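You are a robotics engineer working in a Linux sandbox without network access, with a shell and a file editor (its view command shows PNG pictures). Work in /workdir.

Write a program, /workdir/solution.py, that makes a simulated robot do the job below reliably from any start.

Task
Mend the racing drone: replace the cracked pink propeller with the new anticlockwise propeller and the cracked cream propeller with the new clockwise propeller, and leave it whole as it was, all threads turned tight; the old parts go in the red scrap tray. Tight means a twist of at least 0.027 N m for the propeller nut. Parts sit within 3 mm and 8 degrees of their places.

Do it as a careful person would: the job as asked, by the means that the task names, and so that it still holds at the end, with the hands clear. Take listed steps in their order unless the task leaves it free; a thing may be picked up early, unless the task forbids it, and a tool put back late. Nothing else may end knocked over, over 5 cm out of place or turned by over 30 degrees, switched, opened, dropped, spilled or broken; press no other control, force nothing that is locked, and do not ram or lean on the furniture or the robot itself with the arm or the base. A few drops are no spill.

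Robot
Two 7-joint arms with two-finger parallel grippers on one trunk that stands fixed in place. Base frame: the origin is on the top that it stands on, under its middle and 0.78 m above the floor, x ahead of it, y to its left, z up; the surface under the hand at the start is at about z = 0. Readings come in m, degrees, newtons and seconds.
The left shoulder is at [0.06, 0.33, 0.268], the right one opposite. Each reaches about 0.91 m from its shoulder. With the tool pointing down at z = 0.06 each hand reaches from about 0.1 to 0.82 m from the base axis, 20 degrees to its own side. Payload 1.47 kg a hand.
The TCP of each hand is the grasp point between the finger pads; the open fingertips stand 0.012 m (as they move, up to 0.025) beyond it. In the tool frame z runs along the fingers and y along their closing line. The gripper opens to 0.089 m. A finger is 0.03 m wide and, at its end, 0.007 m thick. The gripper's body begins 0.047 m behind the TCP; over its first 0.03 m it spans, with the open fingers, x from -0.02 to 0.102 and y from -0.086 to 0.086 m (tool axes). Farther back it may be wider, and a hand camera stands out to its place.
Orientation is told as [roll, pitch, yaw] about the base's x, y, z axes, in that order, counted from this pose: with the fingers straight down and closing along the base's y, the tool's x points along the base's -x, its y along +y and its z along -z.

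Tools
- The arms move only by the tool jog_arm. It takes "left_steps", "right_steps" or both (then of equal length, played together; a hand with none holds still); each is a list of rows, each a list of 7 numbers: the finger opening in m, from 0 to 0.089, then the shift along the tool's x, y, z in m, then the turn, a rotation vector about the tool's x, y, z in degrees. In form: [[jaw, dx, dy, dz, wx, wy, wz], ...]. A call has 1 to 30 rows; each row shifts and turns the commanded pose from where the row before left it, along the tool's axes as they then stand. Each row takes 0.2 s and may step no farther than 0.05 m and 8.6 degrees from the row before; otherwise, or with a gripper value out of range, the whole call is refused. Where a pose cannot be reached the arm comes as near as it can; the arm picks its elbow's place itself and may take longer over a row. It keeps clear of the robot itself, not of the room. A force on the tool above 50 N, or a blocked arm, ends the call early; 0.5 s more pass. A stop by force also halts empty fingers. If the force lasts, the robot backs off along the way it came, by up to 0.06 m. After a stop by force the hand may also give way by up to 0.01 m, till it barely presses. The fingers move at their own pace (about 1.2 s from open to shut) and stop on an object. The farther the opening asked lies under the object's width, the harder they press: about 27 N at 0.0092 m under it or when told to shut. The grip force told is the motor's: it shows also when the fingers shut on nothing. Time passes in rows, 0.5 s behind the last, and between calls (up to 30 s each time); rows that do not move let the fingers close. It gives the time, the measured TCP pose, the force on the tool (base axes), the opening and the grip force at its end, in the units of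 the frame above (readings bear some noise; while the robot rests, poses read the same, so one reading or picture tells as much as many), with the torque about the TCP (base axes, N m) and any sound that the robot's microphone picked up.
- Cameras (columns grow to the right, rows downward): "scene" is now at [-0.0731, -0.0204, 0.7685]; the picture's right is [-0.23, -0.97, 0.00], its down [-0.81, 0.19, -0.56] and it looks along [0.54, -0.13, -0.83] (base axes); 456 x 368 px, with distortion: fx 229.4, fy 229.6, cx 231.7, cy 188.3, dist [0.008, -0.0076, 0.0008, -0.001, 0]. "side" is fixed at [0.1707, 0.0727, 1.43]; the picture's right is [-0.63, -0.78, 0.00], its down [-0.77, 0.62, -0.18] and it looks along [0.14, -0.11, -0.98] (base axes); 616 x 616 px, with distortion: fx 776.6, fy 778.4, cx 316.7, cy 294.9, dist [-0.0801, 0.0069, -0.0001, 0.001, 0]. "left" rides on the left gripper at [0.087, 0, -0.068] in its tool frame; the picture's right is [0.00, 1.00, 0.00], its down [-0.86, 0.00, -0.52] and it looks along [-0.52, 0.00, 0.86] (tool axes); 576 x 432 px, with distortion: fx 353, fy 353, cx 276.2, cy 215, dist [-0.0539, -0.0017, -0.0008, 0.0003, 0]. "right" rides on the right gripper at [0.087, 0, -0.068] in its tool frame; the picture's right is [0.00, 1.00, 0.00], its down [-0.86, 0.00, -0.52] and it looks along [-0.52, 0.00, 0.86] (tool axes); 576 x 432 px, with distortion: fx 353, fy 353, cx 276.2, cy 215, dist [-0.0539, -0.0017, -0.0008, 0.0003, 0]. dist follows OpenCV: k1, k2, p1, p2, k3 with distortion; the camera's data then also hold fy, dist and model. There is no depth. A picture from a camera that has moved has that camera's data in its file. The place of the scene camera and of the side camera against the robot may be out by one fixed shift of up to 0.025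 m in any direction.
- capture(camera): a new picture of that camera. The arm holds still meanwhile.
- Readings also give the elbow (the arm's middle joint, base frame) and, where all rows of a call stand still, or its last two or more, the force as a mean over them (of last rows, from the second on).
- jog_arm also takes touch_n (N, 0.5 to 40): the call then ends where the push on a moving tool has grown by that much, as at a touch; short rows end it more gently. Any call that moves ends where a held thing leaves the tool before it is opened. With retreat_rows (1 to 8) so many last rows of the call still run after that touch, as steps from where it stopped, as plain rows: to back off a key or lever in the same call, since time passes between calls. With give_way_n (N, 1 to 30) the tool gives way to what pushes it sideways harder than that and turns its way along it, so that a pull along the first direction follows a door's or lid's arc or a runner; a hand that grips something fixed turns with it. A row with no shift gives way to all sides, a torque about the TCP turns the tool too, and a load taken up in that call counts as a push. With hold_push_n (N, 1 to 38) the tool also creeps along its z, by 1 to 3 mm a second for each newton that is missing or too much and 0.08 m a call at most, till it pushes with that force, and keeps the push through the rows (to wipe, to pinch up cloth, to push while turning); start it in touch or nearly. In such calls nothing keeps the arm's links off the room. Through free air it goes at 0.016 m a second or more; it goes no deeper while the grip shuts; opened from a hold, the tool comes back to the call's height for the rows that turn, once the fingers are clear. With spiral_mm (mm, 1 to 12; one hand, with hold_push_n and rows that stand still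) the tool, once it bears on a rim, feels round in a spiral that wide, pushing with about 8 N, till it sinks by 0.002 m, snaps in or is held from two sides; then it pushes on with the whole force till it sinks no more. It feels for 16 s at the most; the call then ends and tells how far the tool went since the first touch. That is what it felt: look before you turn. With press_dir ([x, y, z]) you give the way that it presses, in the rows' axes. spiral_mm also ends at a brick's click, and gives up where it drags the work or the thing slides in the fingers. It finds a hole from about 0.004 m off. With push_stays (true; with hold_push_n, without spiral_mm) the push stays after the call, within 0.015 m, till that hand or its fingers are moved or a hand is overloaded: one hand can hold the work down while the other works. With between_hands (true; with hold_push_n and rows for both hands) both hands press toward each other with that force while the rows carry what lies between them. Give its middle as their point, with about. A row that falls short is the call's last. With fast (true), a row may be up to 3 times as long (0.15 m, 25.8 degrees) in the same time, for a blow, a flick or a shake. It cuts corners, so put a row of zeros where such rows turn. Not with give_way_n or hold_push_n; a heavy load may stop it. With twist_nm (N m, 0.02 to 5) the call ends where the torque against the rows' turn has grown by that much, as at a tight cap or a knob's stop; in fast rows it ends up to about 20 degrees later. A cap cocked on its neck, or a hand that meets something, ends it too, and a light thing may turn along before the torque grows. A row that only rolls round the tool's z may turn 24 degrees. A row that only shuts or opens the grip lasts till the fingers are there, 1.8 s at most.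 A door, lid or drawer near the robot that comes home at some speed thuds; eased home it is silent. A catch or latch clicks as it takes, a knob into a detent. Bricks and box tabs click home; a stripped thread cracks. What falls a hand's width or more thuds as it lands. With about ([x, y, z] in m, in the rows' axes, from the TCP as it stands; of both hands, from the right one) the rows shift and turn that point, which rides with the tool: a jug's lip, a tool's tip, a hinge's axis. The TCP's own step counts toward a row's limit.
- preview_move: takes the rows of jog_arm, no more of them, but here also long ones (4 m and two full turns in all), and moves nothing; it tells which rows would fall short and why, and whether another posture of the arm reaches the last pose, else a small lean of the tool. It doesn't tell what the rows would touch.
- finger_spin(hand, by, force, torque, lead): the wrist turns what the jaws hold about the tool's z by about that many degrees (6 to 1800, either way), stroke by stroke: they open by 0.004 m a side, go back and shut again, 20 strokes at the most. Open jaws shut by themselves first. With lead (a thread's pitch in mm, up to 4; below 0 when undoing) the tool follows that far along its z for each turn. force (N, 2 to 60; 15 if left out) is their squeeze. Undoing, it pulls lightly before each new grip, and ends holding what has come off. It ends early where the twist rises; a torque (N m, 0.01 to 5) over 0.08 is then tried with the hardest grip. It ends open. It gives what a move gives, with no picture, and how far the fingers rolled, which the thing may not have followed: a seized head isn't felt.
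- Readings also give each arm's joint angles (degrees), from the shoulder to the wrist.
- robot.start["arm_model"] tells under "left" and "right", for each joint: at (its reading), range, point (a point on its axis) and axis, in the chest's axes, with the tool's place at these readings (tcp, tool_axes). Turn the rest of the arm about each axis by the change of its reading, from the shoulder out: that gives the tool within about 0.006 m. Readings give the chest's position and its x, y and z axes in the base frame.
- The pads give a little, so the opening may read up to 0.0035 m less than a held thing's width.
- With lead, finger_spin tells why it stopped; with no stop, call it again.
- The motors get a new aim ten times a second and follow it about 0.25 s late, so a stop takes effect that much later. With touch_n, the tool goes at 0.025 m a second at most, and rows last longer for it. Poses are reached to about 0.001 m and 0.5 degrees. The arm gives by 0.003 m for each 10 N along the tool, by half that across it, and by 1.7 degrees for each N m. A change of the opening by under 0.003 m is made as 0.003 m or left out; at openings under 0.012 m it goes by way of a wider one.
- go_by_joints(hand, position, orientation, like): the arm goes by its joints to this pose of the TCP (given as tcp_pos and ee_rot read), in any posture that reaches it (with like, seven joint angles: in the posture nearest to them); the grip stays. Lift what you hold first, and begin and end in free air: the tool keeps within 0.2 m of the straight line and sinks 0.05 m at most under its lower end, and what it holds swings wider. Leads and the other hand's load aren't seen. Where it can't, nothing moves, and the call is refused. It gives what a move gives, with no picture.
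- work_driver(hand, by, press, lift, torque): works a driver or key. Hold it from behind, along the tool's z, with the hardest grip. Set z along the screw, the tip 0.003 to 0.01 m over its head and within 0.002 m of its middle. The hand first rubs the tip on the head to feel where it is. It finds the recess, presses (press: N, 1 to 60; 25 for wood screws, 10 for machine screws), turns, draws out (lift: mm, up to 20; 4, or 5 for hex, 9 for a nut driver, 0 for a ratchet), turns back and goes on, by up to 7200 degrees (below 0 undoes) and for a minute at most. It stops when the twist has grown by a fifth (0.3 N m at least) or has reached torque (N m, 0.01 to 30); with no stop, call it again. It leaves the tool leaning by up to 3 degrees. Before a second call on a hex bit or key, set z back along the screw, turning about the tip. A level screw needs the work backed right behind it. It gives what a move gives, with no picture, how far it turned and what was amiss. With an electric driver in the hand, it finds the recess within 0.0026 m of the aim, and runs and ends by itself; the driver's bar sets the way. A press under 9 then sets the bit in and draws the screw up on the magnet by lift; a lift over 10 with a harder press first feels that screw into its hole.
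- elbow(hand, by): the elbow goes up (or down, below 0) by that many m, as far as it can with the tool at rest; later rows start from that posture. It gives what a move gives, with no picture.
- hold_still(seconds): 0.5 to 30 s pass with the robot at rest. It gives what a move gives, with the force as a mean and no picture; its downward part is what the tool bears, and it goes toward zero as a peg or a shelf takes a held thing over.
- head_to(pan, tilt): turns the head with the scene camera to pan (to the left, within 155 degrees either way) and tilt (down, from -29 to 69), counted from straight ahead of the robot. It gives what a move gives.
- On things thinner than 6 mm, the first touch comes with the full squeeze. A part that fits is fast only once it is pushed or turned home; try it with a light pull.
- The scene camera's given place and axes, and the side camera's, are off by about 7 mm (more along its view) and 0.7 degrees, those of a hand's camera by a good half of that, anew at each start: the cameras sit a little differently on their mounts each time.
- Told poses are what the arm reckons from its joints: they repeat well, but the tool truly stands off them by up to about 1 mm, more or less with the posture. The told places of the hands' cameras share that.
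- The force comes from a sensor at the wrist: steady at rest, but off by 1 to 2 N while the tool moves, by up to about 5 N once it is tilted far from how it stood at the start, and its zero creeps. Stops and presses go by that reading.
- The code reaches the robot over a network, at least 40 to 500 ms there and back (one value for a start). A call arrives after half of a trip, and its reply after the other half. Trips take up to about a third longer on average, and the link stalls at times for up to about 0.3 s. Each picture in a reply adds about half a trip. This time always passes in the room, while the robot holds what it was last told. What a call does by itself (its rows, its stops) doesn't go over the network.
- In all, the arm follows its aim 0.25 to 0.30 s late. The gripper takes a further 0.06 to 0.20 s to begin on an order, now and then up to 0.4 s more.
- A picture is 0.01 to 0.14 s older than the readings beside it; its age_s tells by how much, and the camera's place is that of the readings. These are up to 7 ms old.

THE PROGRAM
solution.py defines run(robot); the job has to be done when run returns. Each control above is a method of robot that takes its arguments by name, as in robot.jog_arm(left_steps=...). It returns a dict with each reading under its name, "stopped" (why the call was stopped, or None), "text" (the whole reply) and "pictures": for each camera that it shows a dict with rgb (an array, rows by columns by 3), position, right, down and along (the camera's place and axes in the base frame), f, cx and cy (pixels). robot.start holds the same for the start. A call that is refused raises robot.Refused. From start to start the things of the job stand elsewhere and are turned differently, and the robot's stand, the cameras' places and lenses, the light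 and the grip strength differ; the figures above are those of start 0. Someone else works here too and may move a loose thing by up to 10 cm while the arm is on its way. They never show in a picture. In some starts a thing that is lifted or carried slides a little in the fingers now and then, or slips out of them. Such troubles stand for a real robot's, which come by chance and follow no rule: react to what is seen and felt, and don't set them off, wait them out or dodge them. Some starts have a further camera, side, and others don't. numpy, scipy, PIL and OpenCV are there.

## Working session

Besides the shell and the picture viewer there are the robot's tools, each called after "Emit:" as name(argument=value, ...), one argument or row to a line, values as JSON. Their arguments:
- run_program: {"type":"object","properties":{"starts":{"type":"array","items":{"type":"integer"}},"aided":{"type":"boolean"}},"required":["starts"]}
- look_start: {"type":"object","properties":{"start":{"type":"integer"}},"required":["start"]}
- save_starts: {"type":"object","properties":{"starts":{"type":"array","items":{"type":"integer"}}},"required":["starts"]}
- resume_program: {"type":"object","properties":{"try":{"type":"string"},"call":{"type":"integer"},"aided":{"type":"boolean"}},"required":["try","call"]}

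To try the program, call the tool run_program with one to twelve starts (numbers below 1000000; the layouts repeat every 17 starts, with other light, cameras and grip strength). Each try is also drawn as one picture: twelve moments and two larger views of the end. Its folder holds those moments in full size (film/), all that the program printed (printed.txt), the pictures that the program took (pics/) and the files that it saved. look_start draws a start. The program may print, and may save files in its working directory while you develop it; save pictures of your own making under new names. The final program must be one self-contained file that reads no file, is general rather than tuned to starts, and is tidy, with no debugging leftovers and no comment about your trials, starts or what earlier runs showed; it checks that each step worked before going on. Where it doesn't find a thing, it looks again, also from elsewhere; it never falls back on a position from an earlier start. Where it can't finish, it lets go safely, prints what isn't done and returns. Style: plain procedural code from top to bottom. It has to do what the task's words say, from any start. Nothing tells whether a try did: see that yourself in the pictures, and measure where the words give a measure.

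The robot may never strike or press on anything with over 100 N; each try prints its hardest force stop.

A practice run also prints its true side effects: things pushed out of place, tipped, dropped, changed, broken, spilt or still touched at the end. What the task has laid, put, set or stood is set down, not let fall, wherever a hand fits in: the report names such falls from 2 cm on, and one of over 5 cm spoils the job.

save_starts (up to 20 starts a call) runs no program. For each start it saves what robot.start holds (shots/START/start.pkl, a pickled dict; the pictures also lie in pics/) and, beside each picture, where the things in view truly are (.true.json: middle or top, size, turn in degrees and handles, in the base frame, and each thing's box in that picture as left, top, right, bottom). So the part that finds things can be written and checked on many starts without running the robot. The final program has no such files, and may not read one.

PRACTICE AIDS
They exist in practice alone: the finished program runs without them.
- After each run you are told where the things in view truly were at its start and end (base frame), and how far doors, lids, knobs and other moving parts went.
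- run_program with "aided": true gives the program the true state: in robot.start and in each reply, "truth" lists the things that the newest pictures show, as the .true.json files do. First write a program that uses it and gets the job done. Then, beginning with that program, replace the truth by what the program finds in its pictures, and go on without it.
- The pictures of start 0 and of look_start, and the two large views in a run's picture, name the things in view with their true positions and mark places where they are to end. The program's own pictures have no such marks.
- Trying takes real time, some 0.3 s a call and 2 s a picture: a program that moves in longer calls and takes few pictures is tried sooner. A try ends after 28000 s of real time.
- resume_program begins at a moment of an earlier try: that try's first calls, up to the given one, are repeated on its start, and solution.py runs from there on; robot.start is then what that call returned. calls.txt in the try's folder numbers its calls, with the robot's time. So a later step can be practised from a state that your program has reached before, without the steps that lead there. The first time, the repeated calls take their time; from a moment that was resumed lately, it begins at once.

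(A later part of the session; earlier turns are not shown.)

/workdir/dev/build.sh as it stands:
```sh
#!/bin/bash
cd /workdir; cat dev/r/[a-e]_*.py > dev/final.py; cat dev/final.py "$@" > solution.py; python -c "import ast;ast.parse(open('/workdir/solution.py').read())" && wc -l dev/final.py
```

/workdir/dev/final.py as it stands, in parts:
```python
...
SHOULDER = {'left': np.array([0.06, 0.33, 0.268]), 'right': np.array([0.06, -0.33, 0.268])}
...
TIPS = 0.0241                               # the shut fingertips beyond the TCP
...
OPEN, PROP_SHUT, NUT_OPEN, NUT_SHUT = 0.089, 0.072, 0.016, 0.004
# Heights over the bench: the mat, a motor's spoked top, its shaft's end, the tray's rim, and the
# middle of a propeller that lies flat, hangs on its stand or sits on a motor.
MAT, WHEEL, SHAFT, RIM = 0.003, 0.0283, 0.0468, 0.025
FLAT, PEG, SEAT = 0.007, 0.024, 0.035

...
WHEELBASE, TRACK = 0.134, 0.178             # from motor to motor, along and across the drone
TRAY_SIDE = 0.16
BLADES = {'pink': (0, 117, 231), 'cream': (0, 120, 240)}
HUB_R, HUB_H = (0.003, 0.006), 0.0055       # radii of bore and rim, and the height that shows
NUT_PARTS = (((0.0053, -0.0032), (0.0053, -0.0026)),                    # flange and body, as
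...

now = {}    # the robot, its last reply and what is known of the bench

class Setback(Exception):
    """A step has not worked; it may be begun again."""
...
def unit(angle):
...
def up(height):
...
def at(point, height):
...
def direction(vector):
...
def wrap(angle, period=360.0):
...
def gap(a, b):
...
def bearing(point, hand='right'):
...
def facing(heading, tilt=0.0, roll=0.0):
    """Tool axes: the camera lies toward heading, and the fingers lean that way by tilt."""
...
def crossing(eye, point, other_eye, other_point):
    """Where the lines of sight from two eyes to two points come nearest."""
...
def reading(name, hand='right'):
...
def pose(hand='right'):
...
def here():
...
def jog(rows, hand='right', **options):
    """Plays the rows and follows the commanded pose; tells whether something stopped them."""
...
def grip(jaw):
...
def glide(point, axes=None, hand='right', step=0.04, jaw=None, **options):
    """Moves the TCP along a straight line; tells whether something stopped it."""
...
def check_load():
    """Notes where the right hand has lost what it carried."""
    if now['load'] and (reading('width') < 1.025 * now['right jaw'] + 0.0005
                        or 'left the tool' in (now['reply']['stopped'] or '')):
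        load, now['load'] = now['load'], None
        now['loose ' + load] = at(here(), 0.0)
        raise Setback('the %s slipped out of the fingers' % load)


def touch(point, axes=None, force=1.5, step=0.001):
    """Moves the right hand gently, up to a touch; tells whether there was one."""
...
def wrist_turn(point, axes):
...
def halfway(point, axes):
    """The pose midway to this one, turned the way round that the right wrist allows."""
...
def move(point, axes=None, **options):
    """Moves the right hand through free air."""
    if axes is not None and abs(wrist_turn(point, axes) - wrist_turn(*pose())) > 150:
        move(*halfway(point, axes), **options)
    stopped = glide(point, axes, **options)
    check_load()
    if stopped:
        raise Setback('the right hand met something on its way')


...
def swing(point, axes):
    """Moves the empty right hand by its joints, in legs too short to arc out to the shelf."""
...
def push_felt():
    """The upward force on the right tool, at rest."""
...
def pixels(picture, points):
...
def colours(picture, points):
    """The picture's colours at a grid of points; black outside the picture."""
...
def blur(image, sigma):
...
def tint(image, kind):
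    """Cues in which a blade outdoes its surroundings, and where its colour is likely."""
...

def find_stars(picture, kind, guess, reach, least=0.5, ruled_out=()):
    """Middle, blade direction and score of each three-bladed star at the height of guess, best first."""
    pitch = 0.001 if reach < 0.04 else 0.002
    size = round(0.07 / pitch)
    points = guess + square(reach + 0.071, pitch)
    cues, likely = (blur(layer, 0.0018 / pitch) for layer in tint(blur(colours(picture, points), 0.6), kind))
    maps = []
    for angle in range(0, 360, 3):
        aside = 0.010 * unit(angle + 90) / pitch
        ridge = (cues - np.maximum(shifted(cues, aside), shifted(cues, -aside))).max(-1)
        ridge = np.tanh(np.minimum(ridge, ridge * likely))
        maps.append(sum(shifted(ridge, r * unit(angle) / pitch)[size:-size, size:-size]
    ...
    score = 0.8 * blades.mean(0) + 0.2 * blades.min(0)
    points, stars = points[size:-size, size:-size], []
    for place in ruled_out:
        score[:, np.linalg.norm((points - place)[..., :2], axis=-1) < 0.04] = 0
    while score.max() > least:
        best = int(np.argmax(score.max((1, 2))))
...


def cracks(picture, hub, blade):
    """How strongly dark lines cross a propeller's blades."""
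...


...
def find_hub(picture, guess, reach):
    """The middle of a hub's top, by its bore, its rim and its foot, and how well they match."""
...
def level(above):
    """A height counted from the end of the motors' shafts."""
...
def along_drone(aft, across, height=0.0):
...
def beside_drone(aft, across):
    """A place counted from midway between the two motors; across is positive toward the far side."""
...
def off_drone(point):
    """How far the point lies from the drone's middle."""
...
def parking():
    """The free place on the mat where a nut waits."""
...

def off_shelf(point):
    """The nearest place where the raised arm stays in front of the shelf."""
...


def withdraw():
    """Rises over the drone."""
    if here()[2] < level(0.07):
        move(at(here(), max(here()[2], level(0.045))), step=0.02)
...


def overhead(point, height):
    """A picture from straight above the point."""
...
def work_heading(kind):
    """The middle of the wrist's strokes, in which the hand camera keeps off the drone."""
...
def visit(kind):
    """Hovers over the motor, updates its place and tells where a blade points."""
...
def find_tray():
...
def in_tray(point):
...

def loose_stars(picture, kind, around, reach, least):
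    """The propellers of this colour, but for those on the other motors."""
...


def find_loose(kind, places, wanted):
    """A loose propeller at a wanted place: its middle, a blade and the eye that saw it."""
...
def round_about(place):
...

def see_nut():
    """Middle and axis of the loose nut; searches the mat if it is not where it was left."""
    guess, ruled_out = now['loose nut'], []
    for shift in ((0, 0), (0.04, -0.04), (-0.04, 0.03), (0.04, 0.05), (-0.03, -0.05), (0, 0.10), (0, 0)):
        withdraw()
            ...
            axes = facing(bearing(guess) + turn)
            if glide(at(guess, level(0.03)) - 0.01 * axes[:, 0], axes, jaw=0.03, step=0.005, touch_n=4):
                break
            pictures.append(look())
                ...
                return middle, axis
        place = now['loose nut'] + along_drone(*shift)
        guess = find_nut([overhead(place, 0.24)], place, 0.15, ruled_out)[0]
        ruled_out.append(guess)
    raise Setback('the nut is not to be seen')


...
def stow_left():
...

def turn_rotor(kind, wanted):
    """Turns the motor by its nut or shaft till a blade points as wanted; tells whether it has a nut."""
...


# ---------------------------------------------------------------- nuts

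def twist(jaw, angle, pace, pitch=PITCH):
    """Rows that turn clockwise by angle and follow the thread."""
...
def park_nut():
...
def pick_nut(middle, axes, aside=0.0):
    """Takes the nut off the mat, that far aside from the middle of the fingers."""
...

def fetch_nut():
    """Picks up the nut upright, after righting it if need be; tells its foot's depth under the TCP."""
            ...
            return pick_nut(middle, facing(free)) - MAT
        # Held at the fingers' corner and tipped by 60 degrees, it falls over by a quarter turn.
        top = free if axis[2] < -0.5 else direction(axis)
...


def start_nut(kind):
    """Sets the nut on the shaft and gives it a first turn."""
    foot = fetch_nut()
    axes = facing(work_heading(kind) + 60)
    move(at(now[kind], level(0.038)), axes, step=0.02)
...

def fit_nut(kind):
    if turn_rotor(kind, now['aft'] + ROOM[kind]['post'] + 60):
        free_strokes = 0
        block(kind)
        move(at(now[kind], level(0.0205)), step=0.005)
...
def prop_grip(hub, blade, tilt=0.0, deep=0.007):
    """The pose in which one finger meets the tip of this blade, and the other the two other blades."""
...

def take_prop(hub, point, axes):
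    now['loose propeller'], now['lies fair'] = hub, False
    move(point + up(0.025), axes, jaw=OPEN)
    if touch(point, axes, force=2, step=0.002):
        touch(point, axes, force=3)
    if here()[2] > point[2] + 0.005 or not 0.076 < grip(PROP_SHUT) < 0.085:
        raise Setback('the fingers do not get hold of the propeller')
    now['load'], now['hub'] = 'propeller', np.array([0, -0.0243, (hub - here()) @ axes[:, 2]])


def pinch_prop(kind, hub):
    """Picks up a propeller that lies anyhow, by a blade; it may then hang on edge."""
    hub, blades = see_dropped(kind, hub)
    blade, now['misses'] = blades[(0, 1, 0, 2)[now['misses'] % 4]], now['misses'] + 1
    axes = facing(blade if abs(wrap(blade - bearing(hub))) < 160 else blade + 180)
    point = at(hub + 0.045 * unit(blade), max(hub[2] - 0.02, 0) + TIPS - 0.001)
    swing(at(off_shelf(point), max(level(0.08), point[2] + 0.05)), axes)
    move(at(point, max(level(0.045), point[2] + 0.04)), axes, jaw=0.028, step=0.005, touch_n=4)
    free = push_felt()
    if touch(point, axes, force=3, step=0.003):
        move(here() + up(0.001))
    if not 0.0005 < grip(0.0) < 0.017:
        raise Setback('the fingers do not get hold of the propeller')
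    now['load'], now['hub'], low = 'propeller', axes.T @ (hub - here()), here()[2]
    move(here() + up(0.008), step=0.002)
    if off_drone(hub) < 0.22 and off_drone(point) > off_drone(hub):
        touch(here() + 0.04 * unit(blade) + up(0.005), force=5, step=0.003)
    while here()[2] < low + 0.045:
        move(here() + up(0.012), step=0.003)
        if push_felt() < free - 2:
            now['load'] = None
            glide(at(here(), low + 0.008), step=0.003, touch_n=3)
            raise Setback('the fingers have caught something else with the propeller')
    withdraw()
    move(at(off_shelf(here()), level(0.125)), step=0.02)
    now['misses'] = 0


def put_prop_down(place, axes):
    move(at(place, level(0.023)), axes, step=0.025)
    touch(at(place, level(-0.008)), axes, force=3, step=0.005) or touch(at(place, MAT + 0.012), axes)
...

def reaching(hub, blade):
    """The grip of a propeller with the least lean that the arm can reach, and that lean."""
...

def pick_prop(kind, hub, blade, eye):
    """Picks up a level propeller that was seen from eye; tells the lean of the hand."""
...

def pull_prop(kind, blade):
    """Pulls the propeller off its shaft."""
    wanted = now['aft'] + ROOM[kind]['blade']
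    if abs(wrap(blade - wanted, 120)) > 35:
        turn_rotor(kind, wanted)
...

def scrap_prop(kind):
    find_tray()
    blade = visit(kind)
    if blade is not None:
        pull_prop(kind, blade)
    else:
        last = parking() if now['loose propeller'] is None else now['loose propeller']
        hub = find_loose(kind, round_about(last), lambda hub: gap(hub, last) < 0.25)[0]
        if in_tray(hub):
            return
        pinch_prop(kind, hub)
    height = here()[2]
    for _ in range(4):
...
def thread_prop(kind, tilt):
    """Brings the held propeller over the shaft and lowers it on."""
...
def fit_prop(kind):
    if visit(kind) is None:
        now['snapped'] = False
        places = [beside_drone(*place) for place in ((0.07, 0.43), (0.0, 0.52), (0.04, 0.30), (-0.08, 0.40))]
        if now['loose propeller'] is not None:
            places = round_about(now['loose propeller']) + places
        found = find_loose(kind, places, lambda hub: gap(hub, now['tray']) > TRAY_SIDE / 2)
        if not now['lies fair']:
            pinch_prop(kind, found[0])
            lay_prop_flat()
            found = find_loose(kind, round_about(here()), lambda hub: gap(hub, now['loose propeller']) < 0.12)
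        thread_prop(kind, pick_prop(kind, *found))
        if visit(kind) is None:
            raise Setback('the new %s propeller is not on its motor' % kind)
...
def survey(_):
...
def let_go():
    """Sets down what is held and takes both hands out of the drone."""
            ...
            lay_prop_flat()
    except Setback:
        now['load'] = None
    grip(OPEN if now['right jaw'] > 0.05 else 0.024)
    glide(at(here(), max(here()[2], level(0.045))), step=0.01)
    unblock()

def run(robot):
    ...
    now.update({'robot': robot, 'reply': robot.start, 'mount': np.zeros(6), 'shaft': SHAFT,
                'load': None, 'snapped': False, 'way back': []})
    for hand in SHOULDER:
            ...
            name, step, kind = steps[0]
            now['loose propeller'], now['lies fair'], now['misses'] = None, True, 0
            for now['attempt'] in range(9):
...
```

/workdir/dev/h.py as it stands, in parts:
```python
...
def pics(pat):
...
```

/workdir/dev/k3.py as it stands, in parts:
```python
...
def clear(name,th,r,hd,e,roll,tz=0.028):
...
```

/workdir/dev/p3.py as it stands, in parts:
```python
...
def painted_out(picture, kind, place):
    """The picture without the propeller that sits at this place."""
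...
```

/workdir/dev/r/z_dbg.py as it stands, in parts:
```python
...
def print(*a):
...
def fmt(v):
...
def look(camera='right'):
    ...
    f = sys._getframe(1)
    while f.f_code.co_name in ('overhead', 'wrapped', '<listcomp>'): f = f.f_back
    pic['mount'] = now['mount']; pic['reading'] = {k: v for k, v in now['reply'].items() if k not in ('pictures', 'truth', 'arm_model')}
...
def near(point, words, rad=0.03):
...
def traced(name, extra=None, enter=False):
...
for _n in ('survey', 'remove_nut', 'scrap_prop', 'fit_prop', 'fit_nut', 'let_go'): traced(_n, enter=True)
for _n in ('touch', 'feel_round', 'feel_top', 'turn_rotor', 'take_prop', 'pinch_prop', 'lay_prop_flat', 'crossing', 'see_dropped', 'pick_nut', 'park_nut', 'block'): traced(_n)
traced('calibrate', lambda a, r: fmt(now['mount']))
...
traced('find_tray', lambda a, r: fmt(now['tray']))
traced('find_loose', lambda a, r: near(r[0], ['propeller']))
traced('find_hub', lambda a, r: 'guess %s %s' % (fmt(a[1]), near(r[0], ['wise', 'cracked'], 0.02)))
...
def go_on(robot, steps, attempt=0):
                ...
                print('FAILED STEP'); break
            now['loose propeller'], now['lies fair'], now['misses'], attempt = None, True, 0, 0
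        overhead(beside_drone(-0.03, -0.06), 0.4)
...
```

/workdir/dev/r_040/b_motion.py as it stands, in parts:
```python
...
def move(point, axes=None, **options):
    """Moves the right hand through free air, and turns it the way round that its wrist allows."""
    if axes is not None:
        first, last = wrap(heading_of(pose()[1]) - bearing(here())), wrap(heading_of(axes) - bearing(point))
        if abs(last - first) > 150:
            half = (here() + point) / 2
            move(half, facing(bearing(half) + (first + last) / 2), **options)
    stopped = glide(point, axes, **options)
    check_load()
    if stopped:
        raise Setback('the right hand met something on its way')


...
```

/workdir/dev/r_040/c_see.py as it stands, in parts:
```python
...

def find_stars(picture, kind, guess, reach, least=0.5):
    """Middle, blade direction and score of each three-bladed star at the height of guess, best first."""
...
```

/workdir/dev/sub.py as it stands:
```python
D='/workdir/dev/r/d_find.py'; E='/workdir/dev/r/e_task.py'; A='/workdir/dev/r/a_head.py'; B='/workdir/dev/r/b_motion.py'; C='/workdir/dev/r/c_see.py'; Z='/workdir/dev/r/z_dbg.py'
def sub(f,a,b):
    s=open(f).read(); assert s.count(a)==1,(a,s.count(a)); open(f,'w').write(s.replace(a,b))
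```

View /workdir/view/m.png

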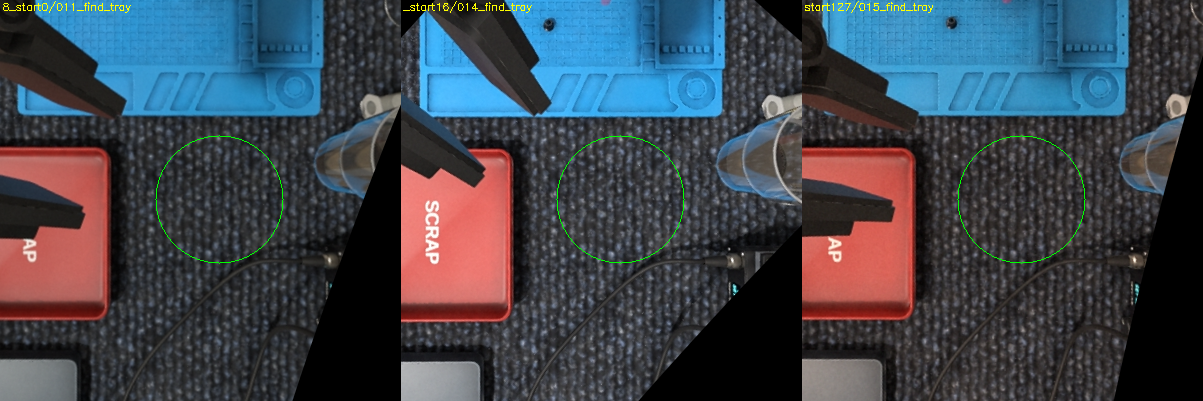

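```bash
cd /workdir && cp -r dev/r dev/r_047 && cat > /tmp/ed.py <<'EOF'
exec(open('dev/sub.py').read())
def between(f,a,b,new):
    s=open(f).read(); assert s.count(a)==1 and s.count(b)==1,(a,b); i,j=s.index(a),s.index(b); assert i<j
    open(f,'w').write(s[:i]+new+s[j:])
# head
sub(A,"""# middle of a propeller that lies flat, hangs on its stand or sits on a motor.
MAT, WHEEL, SHAFT, RIM = 0.003, 0.0283, 0.0468, 0.025
FLAT, PEG, SEAT = 0.007, 0.024, 0.035""","""# middle of a part that lies on the bench or the mat, hangs on its stand or sits on a motor.
MAT, WHEEL, SHAFT, RIM = 0.003, 0.0283, 0.0468, 0.025
LAID, FLAT, PEG, SEAT = 0.004, 0.007, 0.024, 0.035""")
sub(A,"""HUB_R, HUB_H =""","""SENSE = {'pink': 1, 'cream': -1}            # anticlockwise and clockwise
HUB_R, HUB_H =""")
# motion
sub(B,"""    if now['load'] and (reading('width') < 1.025 * now['right jaw'] + 0.0005
                        or 'left the tool' in (now['reply']['stopped'] or '')):""",
"""    least = now['right jaw'] + min(0.002, now['right jaw'] + 0.0005)
    if now['load'] and (reading('width') < least or 'left the tool' in (now['reply']['stopped'] or '')):""")
sub(B,"""    if axes is not None and abs(wrist_turn(point, axes) - wrist_turn(*pose())) > 150:
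        move(*halfway(point, axes), **options)
    stopped = glide(point, axes, **options)
    check_load()
    if stopped:
        raise Setback('the right hand met something on its way')
""","""    if axes is not None:
        turn = wrist_turn(point, axes) - wrist_turn(*pose()) + wrap(bearing(point) - bearing(here()))
        if abs(turn) > 150:
            move(*halfway(point, axes), **options)
            return move(point, axes, **options)
    stopped = glide(point, axes, **options)
    check_load()
    if stopped or np.linalg.norm(here() - point) > 0.015:
        raise Setback('the right hand does not get where it should')
""")
# see
sub(C,"def find_stars(picture, kind, guess, reach, least=0.5, ruled_out=()):","def find_stars(picture, kind, guess, reach, least=0.5):")
sub(C,"""    for place in ruled_out:
        score[:, np.linalg.norm((points - place)[..., :2], axis=-1) < 0.04] = 0
    while""","    while")
sub(C,'''def cracks(picture''','''def painted_out(picture, kind, motor):
    """The picture without the propeller that sits on this motor."""
    rgb = picture['rgb'].copy()
    outline = ((-0.006, 0.007), (0.025, 0.01), (0.068, 0.006), (0.068, -0.006), (0.025, -0.01), (-0.006, -0.007))
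    for hub, blade, _ in find_stars(picture, kind, at(motor, SEAT), 0.025, 0.4)[:1]:
        for angle in np.add(BLADES[kind], blade + 122.5 - np.mean(BLADES[kind])):
            corners = [hub + radius * unit(angle) + side * unit(angle + 90) for radius, side in outline]
            cv2.fillConvexPoly(rgb, np.int32(pixels(picture, corners)), (40, 40, 40))
    return dict(picture, rgb=rgb)


def fit_star(pictures, kind, guess):
    """Middle, blades (as vectors) and score of a propeller that lies anyhow, near the first sight of guess."""
    layers = [dict(picture, rgb=blur(np.dstack(tint(blur(picture['rgb'].astype(np.float32), 0.7), kind)), 1.5))
              for picture in pictures]

    def spokes(poses):
        spin = poses[:, 5:] + np.radians(BLADES[kind])
        lean = Rotation.from_rotvec(poses[:, 3:] * (1, 1, 0)).as_matrix()
        return np.dstack([np.cos(spin), np.sin(spin), 0 * spin]) @ lean.transpose(0, 2, 1)

    def scores(poses):
        blades, total = spokes(poses)[:, :, None], 0
        points = poses[:, None, None, :3] + np.linspace(0.012, 0.06, 6)[:, None] * blades
        for layer in layers:
            aside = np.cross(blades, layer['eye'] - guess)
            aside *= 0.01 / np.linalg.norm(aside, axis=-1, keepdims=True)
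            on, left, right = (colours(layer, (points + k * aside).reshape(len(poses), -1, 3)) for k in (0, 1, -1))
            ridge = (on - np.maximum(left, right))[..., :-1].max(-1)
            total = total + np.tanh(np.clip(ridge, 0, None) * on[..., -1]).mean(1)
        lowest = poses[:, 2] + 0.062 * blades[:, :, 0, 2].min(1)
        return total / len(layers) + 20 * np.minimum(lowest + 0.002, 0)

    chance, sight = np.random.default_rng(0), pictures[0]['eye'] - guess
    poses = np.c_[guess + chance.uniform(-0.02, 0.04, (20000, 1)) * sight / sight[2], np.zeros((20000, 3))]
    poses += (0.012, 0.012, 0.012, 0.45, 0.45, 2.0) * chance.normal(size=poses.shape)
    spread = np.array([0.0084, 0.0084, 0.0084, 0.31, 0.31, 0.21])
    for count in (400, 200, 100, 50, 30, 20, 10, 10):
        best, spread = poses[np.argsort(-scores(poses))[:count]], 0.7 * spread
        poses = np.vstack([best, np.tile(best, (15, 1)) + spread * chance.normal(size=(15 * count, 6))])
    return best[0, :3], spokes(best)[0], float(scores(best)[0])


def sweep(picture, hub, blade):
    """The angle by which the inner parts of the blades lie anticlockwise of their tips, on a dark ground."""
    radii, sides, angles = np.linspace(0.02, 0.062, 85), np.linspace(-0.012, 0.012, 97), 0
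    for angle in blade + np.array([3, 123, 243]):
        strip = hub + radii[:, None, None] * unit(angle) + sides[:, None] * unit(angle + 90)
        red, _, blue = np.moveaxis(np.log(colours(picture, strip) + 15), -1, 0)
        cue = red - 0.6 * blue
        inside = cue > np.mean(np.percentile(cue, (10, 90)))
        angles = angles + np.degrees(inside @ sides / np.maximum(inside.sum(1), 1) / radii) / 3
    return float(angles[:28].mean() - angles[64:].mean())


def cracks(picture''')
# find
sub(D,'''def off_shelf(point):''','''def clearing():
    """The free place beside the mat where a dropped propeller is laid flat."""
    return beside_drone(0.058, -0.232)


def off_shelf(point):''')
between(D,'def loose_stars(','def see_nut(','''def see_loose(kind, point, height):
    """A picture from above without the propellers that sit on the other motors."""
    picture = overhead(point, height)
    for other, across in ((other, across) for other in ROOM for across in (0, TRACK)):
        if other != kind or across:
            picture = painted_out(picture, other, now[other] + along_drone(0, across))
    return picture


def find_new(kind):
    """The new propeller: its middle, a blade and the eye that saw it."""
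    for place in ((0.07, 0.43), (0.0, 0.52), (0.04, 0.30), (-0.08, 0.40)):
        picture = see_loose(kind, off_shelf(beside_drone(*place)), 0.36)
        for hub, blade, _ in find_stars(picture, kind, at(picture['eye'], PEG), 0.22):
            if off_drone(hub) > 0.14:
                return hub, blade, picture['eye']
    raise Setback('the new %s propeller is not to be seen' % kind)


def find_dropped(kind, wanted):
    """Middle and blades (as vectors) of a propeller that lies anyhow, at a wanted place."""
    grip(OPEN)
    for shift in ((0, 0), (-0.04, 0.10), (-0.04, -0.10), (0.04, 0.20), (0, -0.20)):
        first = see_loose(kind, off_shelf(now['loose propeller'] + along_drone(*shift)), 0.36)
        stars = find_stars(first, kind, at(first['eye'], PEG), 0.22, 0.38)
        for guess in [star[0] for star in stars if wanted(star[0])][:2]:
            others = [see_loose(kind, off_shelf(guess) + 0.065 * unit(bearing(guess) + turn), 0.3)
                      for turn in (110, -110)]
            hub, blades, score = fit_star([first] + others, kind, guess)
            if score > 0.55:
                now['loose propeller'] = at(hub, 0.0)
                return hub, blades
    raise Setback('the dropped %s propeller is not to be seen' % kind)


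def see_laid(kind):
    """Middle and blade of the propeller in the clearing, and whether it lies the right way up."""
    grip(OPEN)
    hub = at(clearing(), LAID)
    for height, reach in ((0.26, 0.07), (0.2, 0.02)):
        picture = overhead(hub, height)
        stars = find_stars(picture, kind, hub, reach, 0.7)
        if not stars:
            raise Setback('the %s propeller does not lie flat' % kind)
        hub, blade, _ = stars[0]
    top, score = find_hub(picture, hub + up(0.003), 0.006)
    hub = at(top, LAID) if score > 0.13 else hub
    return hub, blade, SENSE[kind] * sweep(picture, hub, blade) > 0.27


''')
sub(D,'''        place = now['loose nut'] + along_drone(*shift)
        guess =''','''        place = now['loose nut'] + along_drone(*shift)
        withdraw()
        grip(OPEN)
        guess =''')
sub(D,"((0, 0), (0.04, -0.04), (-0.04, 0.03), (0.04, 0.05), (-0.03, -0.05), (0, 0.10), (0, 0))","((0, 0), (0.04, -0.04), (-0.04, 0.03), (0.04, 0.08), (0, 0))")
sub(D,'''        withdraw()
        swing(at(guess, level(0.08)), facing(bearing(guess) + 45))''','''        withdraw()
        grip(0.03)
        swing(at(guess, level(0.08)), facing(bearing(guess) + 45))''')
sub(D,"axes, jaw=0.03, step=0.005, touch_n=4):\n                break","axes, step=0.005, touch_n=4):\n                break")
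# task
between(E,'def turn_rotor(','# ---------------------------------------------------------------- nuts','''def turn_rotor(kind, wanted, place=None):
    """Turns the motor by its nut or shaft till a blade points as wanted; tells whether it has a nut.

    With a place, the motor is also slid there.
    """
    blade = visit(kind)
    if blade is None:
        raise Setback('the %s motor carries no propeller' % kind)
    error = wrap(wanted - blade, 120)
    move(at(now[kind], level(0.04)), facing(work_heading(kind) - error / 2), jaw=0.024)
    if touch(at(now[kind], level(0.0187)), force=4, step=0.004) and here()[2] > level(0.021):
        raise Setback('the fingers do not get down to the %s nut' % kind)
    width = grip(0.001)
    if place is not None:
        touch(at(place, here()[2]), force=8, step=0.002)
        now[kind] = at(here(), 0.0)
    jog(twist(0.001, -error, 8, 0))
    grip(0.024)
    blade = visit(kind)
    if width < 0.004 or blade is None or abs(wrap(wanted - blade, 120)) > 25:
        raise Setback('the %s propeller does not turn with its motor' % kind)
    return width > 0.007


def slide_drone():
    """Slides the drone a little away, to free a nut that lies against it."""
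    now['slid'] = True
    for kind, place in [(kind, now[kind] + along_drone(0, 0.024)) for kind in ROOM]:
        turn_rotor(kind, now['aft'] + ROOM[kind]['post'] + 60, place)
    visit('pink')
    now['aft'] = direction(now['pink'] - now['cream'])


''')
between(E,'def fetch_nut(','        # Held at the fingers\' corner','''def retrieve_nut(middle, kind):
    """Takes a nut that lies near the drone to its parking."""
    for other in ROOM:
        if gap(middle, now[other]) < 0.085:
            turn_rotor(other, direction(middle - now[other]) + 60)
    nearest = min(now.get(other) for other in ROOM) if False else None


def fetch_nut(kind):
    """Picks up the nut upright, after righting it if need be; tells its foot's depth under the TCP."""
    tipped = False
    for _ in range(8):
        middle, axis = see_nut()
        if gap(middle, parking()) > 0.03:
            retrieve_nut(middle, kind)
            continue
        free, tipping = bearing(middle) - 65, bearing(parking()) + 85
        if axis[2] > 0.5:
            return pick_nut(middle, facing(free)) - MAT
''')
sub(E,'''    nearest = min(now.get(other) for other in ROOM) if False else None
''','''    motor = min((now[other] for other in ROOM), key=lambda place: gap(middle, place))
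    away = along_drone(0, -1) + (unit(direction(middle - motor)) if gap(middle, motor) < 0.045 else 0)
    withdraw()
    swing(at(middle, level(0.08)), facing(direction(away)))
    pick_nut(middle, facing(direction(away)), 0.008)
    park_nut()
    turn_rotor(kind, now['aft'] + ROOM[kind]['post'] + 60)
''')
sub(E,"    foot = fetch_nut()\n","    foot = fetch_nut(kind)\n")
sub(E,'''def fit_nut(kind):
''','''def fit_nut(kind):
    if now['attempt'] >= 2 and not now['slid'] and gap(now['loose nut'], parking()) > 0.03:
        slide_drone()
''')
between(E,'def take_prop(','def reaching(','''def take_prop(hub, point, axes):
    move(point + up(0.025), axes, jaw=OPEN)
    if touch(point, axes, force=2, step=0.002):
        touch(point, axes, force=3)
    if here()[2] > point[2] + 0.005 or not 0.076 < grip(PROP_SHUT) < 0.085:
        raise Setback('the fingers do not get hold of the propeller')
    now['load'], now['hub'] = 'propeller', np.array([0, -0.0243, (hub - here()) @ axes[:, 2]])


def pinch_prop(hub, blades):
    """Picks up a propeller that lies anyhow, by a blade; it then hangs on edge."""
    in_drone = off_drone(hub) < 0.22
    free = direction(hub - beside_drone(0, TRACK / 2)) if in_drone else now['aft'] + 190
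    blades = sorted(blades, key=lambda blade: abs(wrap(direction(blade) - free)))
    blade, now['misses'] = blades[(0, 1, 0, 2)[now['misses'] % 4]], now['misses'] + 1
    spot = hub + (0.038 if in_drone else 0.03) * blade
    axes = facing(bearing(spot) + np.clip(wrap(direction(blade) - bearing(spot)), -165, 165))
    point = at(spot, max(spot[2] - 0.02, -0.003) + TIPS)
    swing(at(off_shelf(point), max(level(0.08), point[2] + 0.05)), axes)
    move(at(point, max(level(0.045), point[2] + 0.04)), axes, jaw=0.026, step=0.005, touch_n=4)
    unloaded = push_felt()
    if touch(point, axes, force=2, step=0.003):
        touch(point, axes, force=2)
    if not 0.0005 < grip(0.0) < 0.017:
        raise Setback('the fingers do not get hold of the propeller')
    now['load'], now['hub'], low = 'propeller', axes.T @ (hub - here()), here()[2]
    move(here() + up(0.008), step=0.002)
    if in_drone and off_drone(spot) > off_drone(hub):
        touch(here() + 0.04 * at(blade, 0.1), force=5, step=0.003)
    while here()[2] < low + 0.045:
        move(here() + up(0.012), step=0.003)
        if push_felt() < unloaded - 2:
            now['load'] = None
            glide(at(here(), low + 0.008), step=0.003, touch_n=3)
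            raise Setback('the fingers have caught something else with the propeller')
    withdraw()
    move(at(off_shelf(here()), level(0.125)), step=0.02)
    now['misses'] = 0


def put_prop_down(place, axes):
    move(at(place, level(0.023)), axes, step=0.025)
    touch(at(place, level(-0.008)), axes, force=3, step=0.005) or touch(at(place, MAT + 0.012), axes)
    now['load'], now['loose propeller'] = None, at(place, 0.0)
    grip(min(now['right jaw'] + 0.04, OPEN))
    move(at(place, level(0.08)))


def lay_prop_flat(lean=0):
    """Lays the held propeller in the clearing; with a lean, one that hangs on edge is turned over."""
    axes = facing(now['aft'] + 203 + direction(-now['hub']))
    place = clearing() - axes @ now['hub']
    withdraw()
    move(at(place, max(here()[2], level(0.08))), axes, step=0.025)
    put_prop_down(place, axes @ Rotation.from_euler('x', lean, degrees=True).as_matrix())


''')
between(E,'def pick_prop(','def pull_prop(','''def pick_prop(kind):
    """Takes the new propeller off its stand; tells the lean of the hand."""
    hub, blade, eye = find_new(kind)
    blade = bearing(hub) - 90 + wrap(blade - bearing(hub) + 90, 120)
    point, axes, _ = reaching(hub, blade)
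    swing(point + up(0.10) - 0.03 * unit(bearing(hub)), axes)
    glide(point + up(0.045), axes, jaw=OPEN, step=0.005, touch_n=3)
    picture = look()
    stars = find_stars(picture, kind, hub, 0.03)
    if not stars:
        raise Setback('the %s propeller is no longer where it was' % kind)
    if crossing(eye, hub, picture['eye'], stars[0][0])[2] < PEG - 0.009 or now['attempt'] == 4:
        now['loose propeller'] = at(hub, 0.0)
        raise Setback('the new %s propeller does not hang on its stand' % kind)
    top, score = find_hub(picture, stars[0][0] + up(0.0025), 0.007)
    now['peg'] = at(top, PEG) if score > 0.13 else stars[0][0]
    point, axes, tilt = reaching(now['peg'], blade + wrap(stars[0][1] - blade, 120))
    take_prop(now['peg'], point, axes)
    move(here() + up(0.025), step=0.003)
    withdraw()
    return tilt


def recover_prop(kind):
    """Lays the dropped new propeller flat, the right way up, and takes it; tells the lean of the hand."""
    hub, blades = find_dropped(kind, lambda place: gap(place, now['tray']) > TRAY_SIDE / 2)
    if gap(hub, now['peg']) < 0.006:
        return pick_prop(kind)
    for lean in (0, 40, 40):
        pinch_prop(hub, blades)
        lay_prop_flat(SENSE[kind] * lean)
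        hub, blade, upright = see_laid(kind)
        if upright:
            point, axes = prop_grip(hub, now['aft'] + 190 + wrap(blade - now['aft'] - 190, 120))
            swing(at(point, level(0.06)), axes)
            take_prop(hub, at(point, level(0.0183 - SHAFT)), axes)
            move(here() + up(0.025), step=0.003)
            withdraw()
            return 0
        blades = [unit(blade + turn) for turn in (0, 120, 240)]
    raise Setback('the new %s propeller stays upside down' % kind)


''')
sub(E,'''        last = parking() if now['loose propeller'] is None else now['loose propeller']
        hub = find_loose(kind, round_about(last), lambda hub: gap(hub, last) < 0.25)[0]
        if in_tray(hub):
            return
        pinch_prop(kind, hub)
''','''        hub, blades = find_dropped(kind, lambda place: gap(place, parking()) < 0.36)
        if in_tray(hub):
            return
        pinch_prop(hub, blades)
''')
sub(E,'''    """Pulls the propeller off its shaft."""
''','''    """Pulls the propeller off its shaft."""
    now['loose propeller'] = now[kind]
''')
sub(E,'''        places = [beside_drone(*place) for place in ((0.07, 0.43), (0.0, 0.52), (0.04, 0.30), (-0.08, 0.40))]
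        if now['loose propeller'] is not None:
            places = round_about(now['loose propeller']) + places
        found = find_loose(kind, places, lambda hub: gap(hub, now['tray']) > TRAY_SIDE / 2)
        if not now['lies fair']:
            pinch_prop(kind, found[0])
            lay_prop_flat()
            found = find_loose(kind, round_about(here()), lambda hub: gap(hub, now['loose propeller']) < 0.12)
        thread_prop(kind, pick_prop(kind, *found))
''','''        thread_prop(kind, pick_prop(kind) if now['loose propeller'] is None else recover_prop(kind))
''')
sub(E,'''    except Setback:
        now['load'] = None
''','''    except Setback:
        if now['load']:
            glide(at(here(), FLAT + TIPS), step=0.003, touch_n=2)
            now['loose ' + now['load']], now['load'] = at(here(), 0.0), None
''')
sub(E,"""'load': None, 'snapped': False, 'way back': []})""","""'load': None, 'snapped': False, 'slid': False, 'way back': [], 'peg': np.zeros(3)})""")
sub(E,"now['loose propeller'], now['lies fair'], now['misses'] = None, True, 0","now['loose propeller'], now['misses'] = None, 0")
sub(Z,"now['loose propeller'], now['lies fair'], now['misses'], attempt = None, True, 0, 0","now['loose propeller'], now['misses'], attempt = None, 0, 0")
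sub(Z,"'crossing', 'see_dropped', 'pick_nut'","'crossing', 'slide_drone', 'retrieve_nut', 'pick_nut'")
sub(Z,"traced('find_loose', lambda a, r: near(r[0], ['propeller']))","""traced('find_new', lambda a, r: near(r[0], ['propeller']))
traced('fit_star', lambda a, r: '#%d %s' % (now['shots'], near(r[0], ['wise', 'cracked'], 0.025)))
traced('sweep', lambda a, r: '#%d %s' % (now['shots'], near(a[1], ['wise'], 0.025)))""")
sub(Z,"('overhead', 'wrapped', '<listcomp>')","('overhead', 'see_loose', 'wrapped', '<listcomp>')")
EOF
python /tmp/ed.py && dev/build.sh dev/r/z_dbg.py && cat > /tmp/t.py <<'EOF'
exec(open('/workdir/dev/h.py').read())
for run,kind,w in (('048_start0','pink','anticlockwise'),('048_start119','cream','clockwise')):
    out=[]
    for p in list(pics(run+'/*closeup'))[1::2]:
        t=[t for t in p['truth'] if t['name'].startswith(w) and gap(t['centre'],p['now']['LAY'])<0.13][0]
        hub,blade,sc=find_stars(p,kind,at(t['centre'],0.004),0.03,0.3)[0]
        hub=at(find_hub(p,hub+up(0.003),0.006)[0],LAID)
        out.append('%d:%.2f'%(t.get('tilt'),SENSE[kind]*sweep(p,hub,blade)))
    print(kind,out)
EOF
python /tmp/t.py
```

```text
1257 dev/final.py
pink ['0:0.71', '0:1.15', '0:1.26', '180:-1.09', '180:-1.13', '180:-0.70', '0:0.67', '0:1.32', '0:1.10']
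cream ['0:1.00', '0:1.19', '0:1.14', '0:1.20', '180:-0.64', '0:0.98', '0:0.92', '0:1.12', '0:1.05']
```

```bash
cd /workdir && cat > /tmp/ed.py <<'EOF'
exec(open('dev/sub.py').read())
sub(D,"> 0.27\n","> 0.1\n")
sub(E," or now['attempt'] == 4:",":")
sub(E,'''        now['snapped'] = False
        thread''','''        now['snapped'] = False
        if now['loose propeller'] is None and now['attempt'] >= 3:
            now['loose propeller'] = beside_drone(*STAND)
        thread''')
sub(D,"for place in ((0.07, 0.43), (0.0, 0.52)","for place in (STAND, (0.0, 0.52)")
sub(A,"now = {} ","""# Where the search for the new propellers begins, along and across the drone.
STAND = (0.07, 0.43)

now = {} """)
sub(E,'''    """Pulls the propeller off its shaft."""
    now['loose propeller'] = now[kind]
''','''    """Pulls the propeller off its shaft."""
''')
sub(E,'''def scrap_prop(kind):
''','''def scrap_prop(kind):
    if now['attempt'] == 0:
        now['loose propeller'] = now[kind]
''')
sub(E,'''    if now['attempt'] >= 2 and not now['slid'] and gap(now['loose nut'], parking()) > 0.03:
        slide_drone()
''','')
sub(E,'''    tipped = False
    for _ in range(8):''','''    if now['misses'] >= 2 and not now['slid']:
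        slide_drone()
    tipped, now['misses'] = False, now['misses'] + 1
    for _ in range(8):''')
sub(E,'''    foot = fetch_nut(kind)
''','''    foot, now['misses'] = fetch_nut(kind), 0
''')
EOF
python /tmp/ed.py; cat > dev/t8.py <<'EOF'
def init(robot):
    now.clear()
    now.update({'robot': robot, 'reply': robot.start, 'mount': np.zeros(6), 'shaft': SHAFT, 'load': None, 'snapped': False, 'way back': [], 'slid': False, 'peg': np.zeros(3)})
    for hand in SHOULDER:
        now[hand + ' aim'], now[hand + ' jaw'] = pose(hand), min(OPEN, float(reading('width', hand)))
    stow_left(); now['attempt']=0; survey(None); find_tray()
    now['loose propeller'], now['misses'] = None, 0
def st(kind):
    w='anticlockwise' if kind=='pink' else 'clockwise'
    return ['%s y%s t%s'%(t['centre'],t.get('yaw'),t.get('tilt')) for t in now['truth'] if t['name'].startswith(w) and 'centre' in t and min(gap(t['centre'],now[k]+along_drone(0,TRACK)) for k in ROOM)+abs(t['centre'][2]-0.036)+t.get('tilt',0)/500>0.026]
_see_loose=see_loose
def see_loose(kind,point,height):
    return painted_out(_see_loose(kind,point,height),kind,now[kind])
_find_dropped=find_dropped
def find_dropped(kind,wanted):
    r=_find_dropped(kind,wanted); print('  FOUND',st(kind),fmt(r[0]),'slopes',fmt(np.round(r[1][:,2],2))); return r
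def TEST(robot):
    init(robot)
    rng=np.random.default_rng(int(abs(np.array(robot.start['right_tcp_pos'])).sum()*1e4)+SEED)
    for kind in (('pink','cream') if rng.random()<0.5 else ('cream','pink')):
      now['loose propeller'], now['misses'] = None, 0
      for cycle in range(3):
        for now['attempt'] in range(cycle>0,6):
          try:
            tilt=pick_prop(kind) if now['loose propeller'] is None else recover_prop(kind); look(); print('  PICKED',st(kind))
            break
          except (Setback, robot.Refused) as e:
            print('While',e); let_go()
        else:
            print('GAVE UP'); break
        point, axes = prop_grip(at(now[kind], level(0.014)), now['aft'] + ROOM[kind]['blade'], 0)
        side = beside_drone(-0.01, -0.08)
        if cycle==2:
            move(at(now['tray'],level(0.08)),facing(0)); put_prop_down(now['tray'],facing(0)); break
        stand=beside_drone(0.08,0.42)
        u=rng.random()
        where=at(off_shelf(stand+u*(side-stand)),level(0.08)) if cycle==0 or rng.random()<0.5 else None
        if where is None:
            move(at(side,level(0.08)),axes); move(at(side,point[2]),axes,step=0.005,touch_n=4); where=at(side+u*(point+along_drone(0,-0.025)-side),point[2])
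            move(where,axes,step=0.005,touch_n=4)
        else: move(where,facing(rng.uniform(-30,120)),step=0.025)
        print('DROP',kind,cycle,fmt(where-beside_drone(0,0)))
        grip(OPEN); now['load'],now['loose propeller']=None,at(here(),0)
        let_go()
    overhead(beside_drone(-0.03, -0.06), 0.4)
SEED=0
EOF
dev/build.sh dev/r/z_dbg.py dev/t8.py
```

```text
1263 dev/final.py
```

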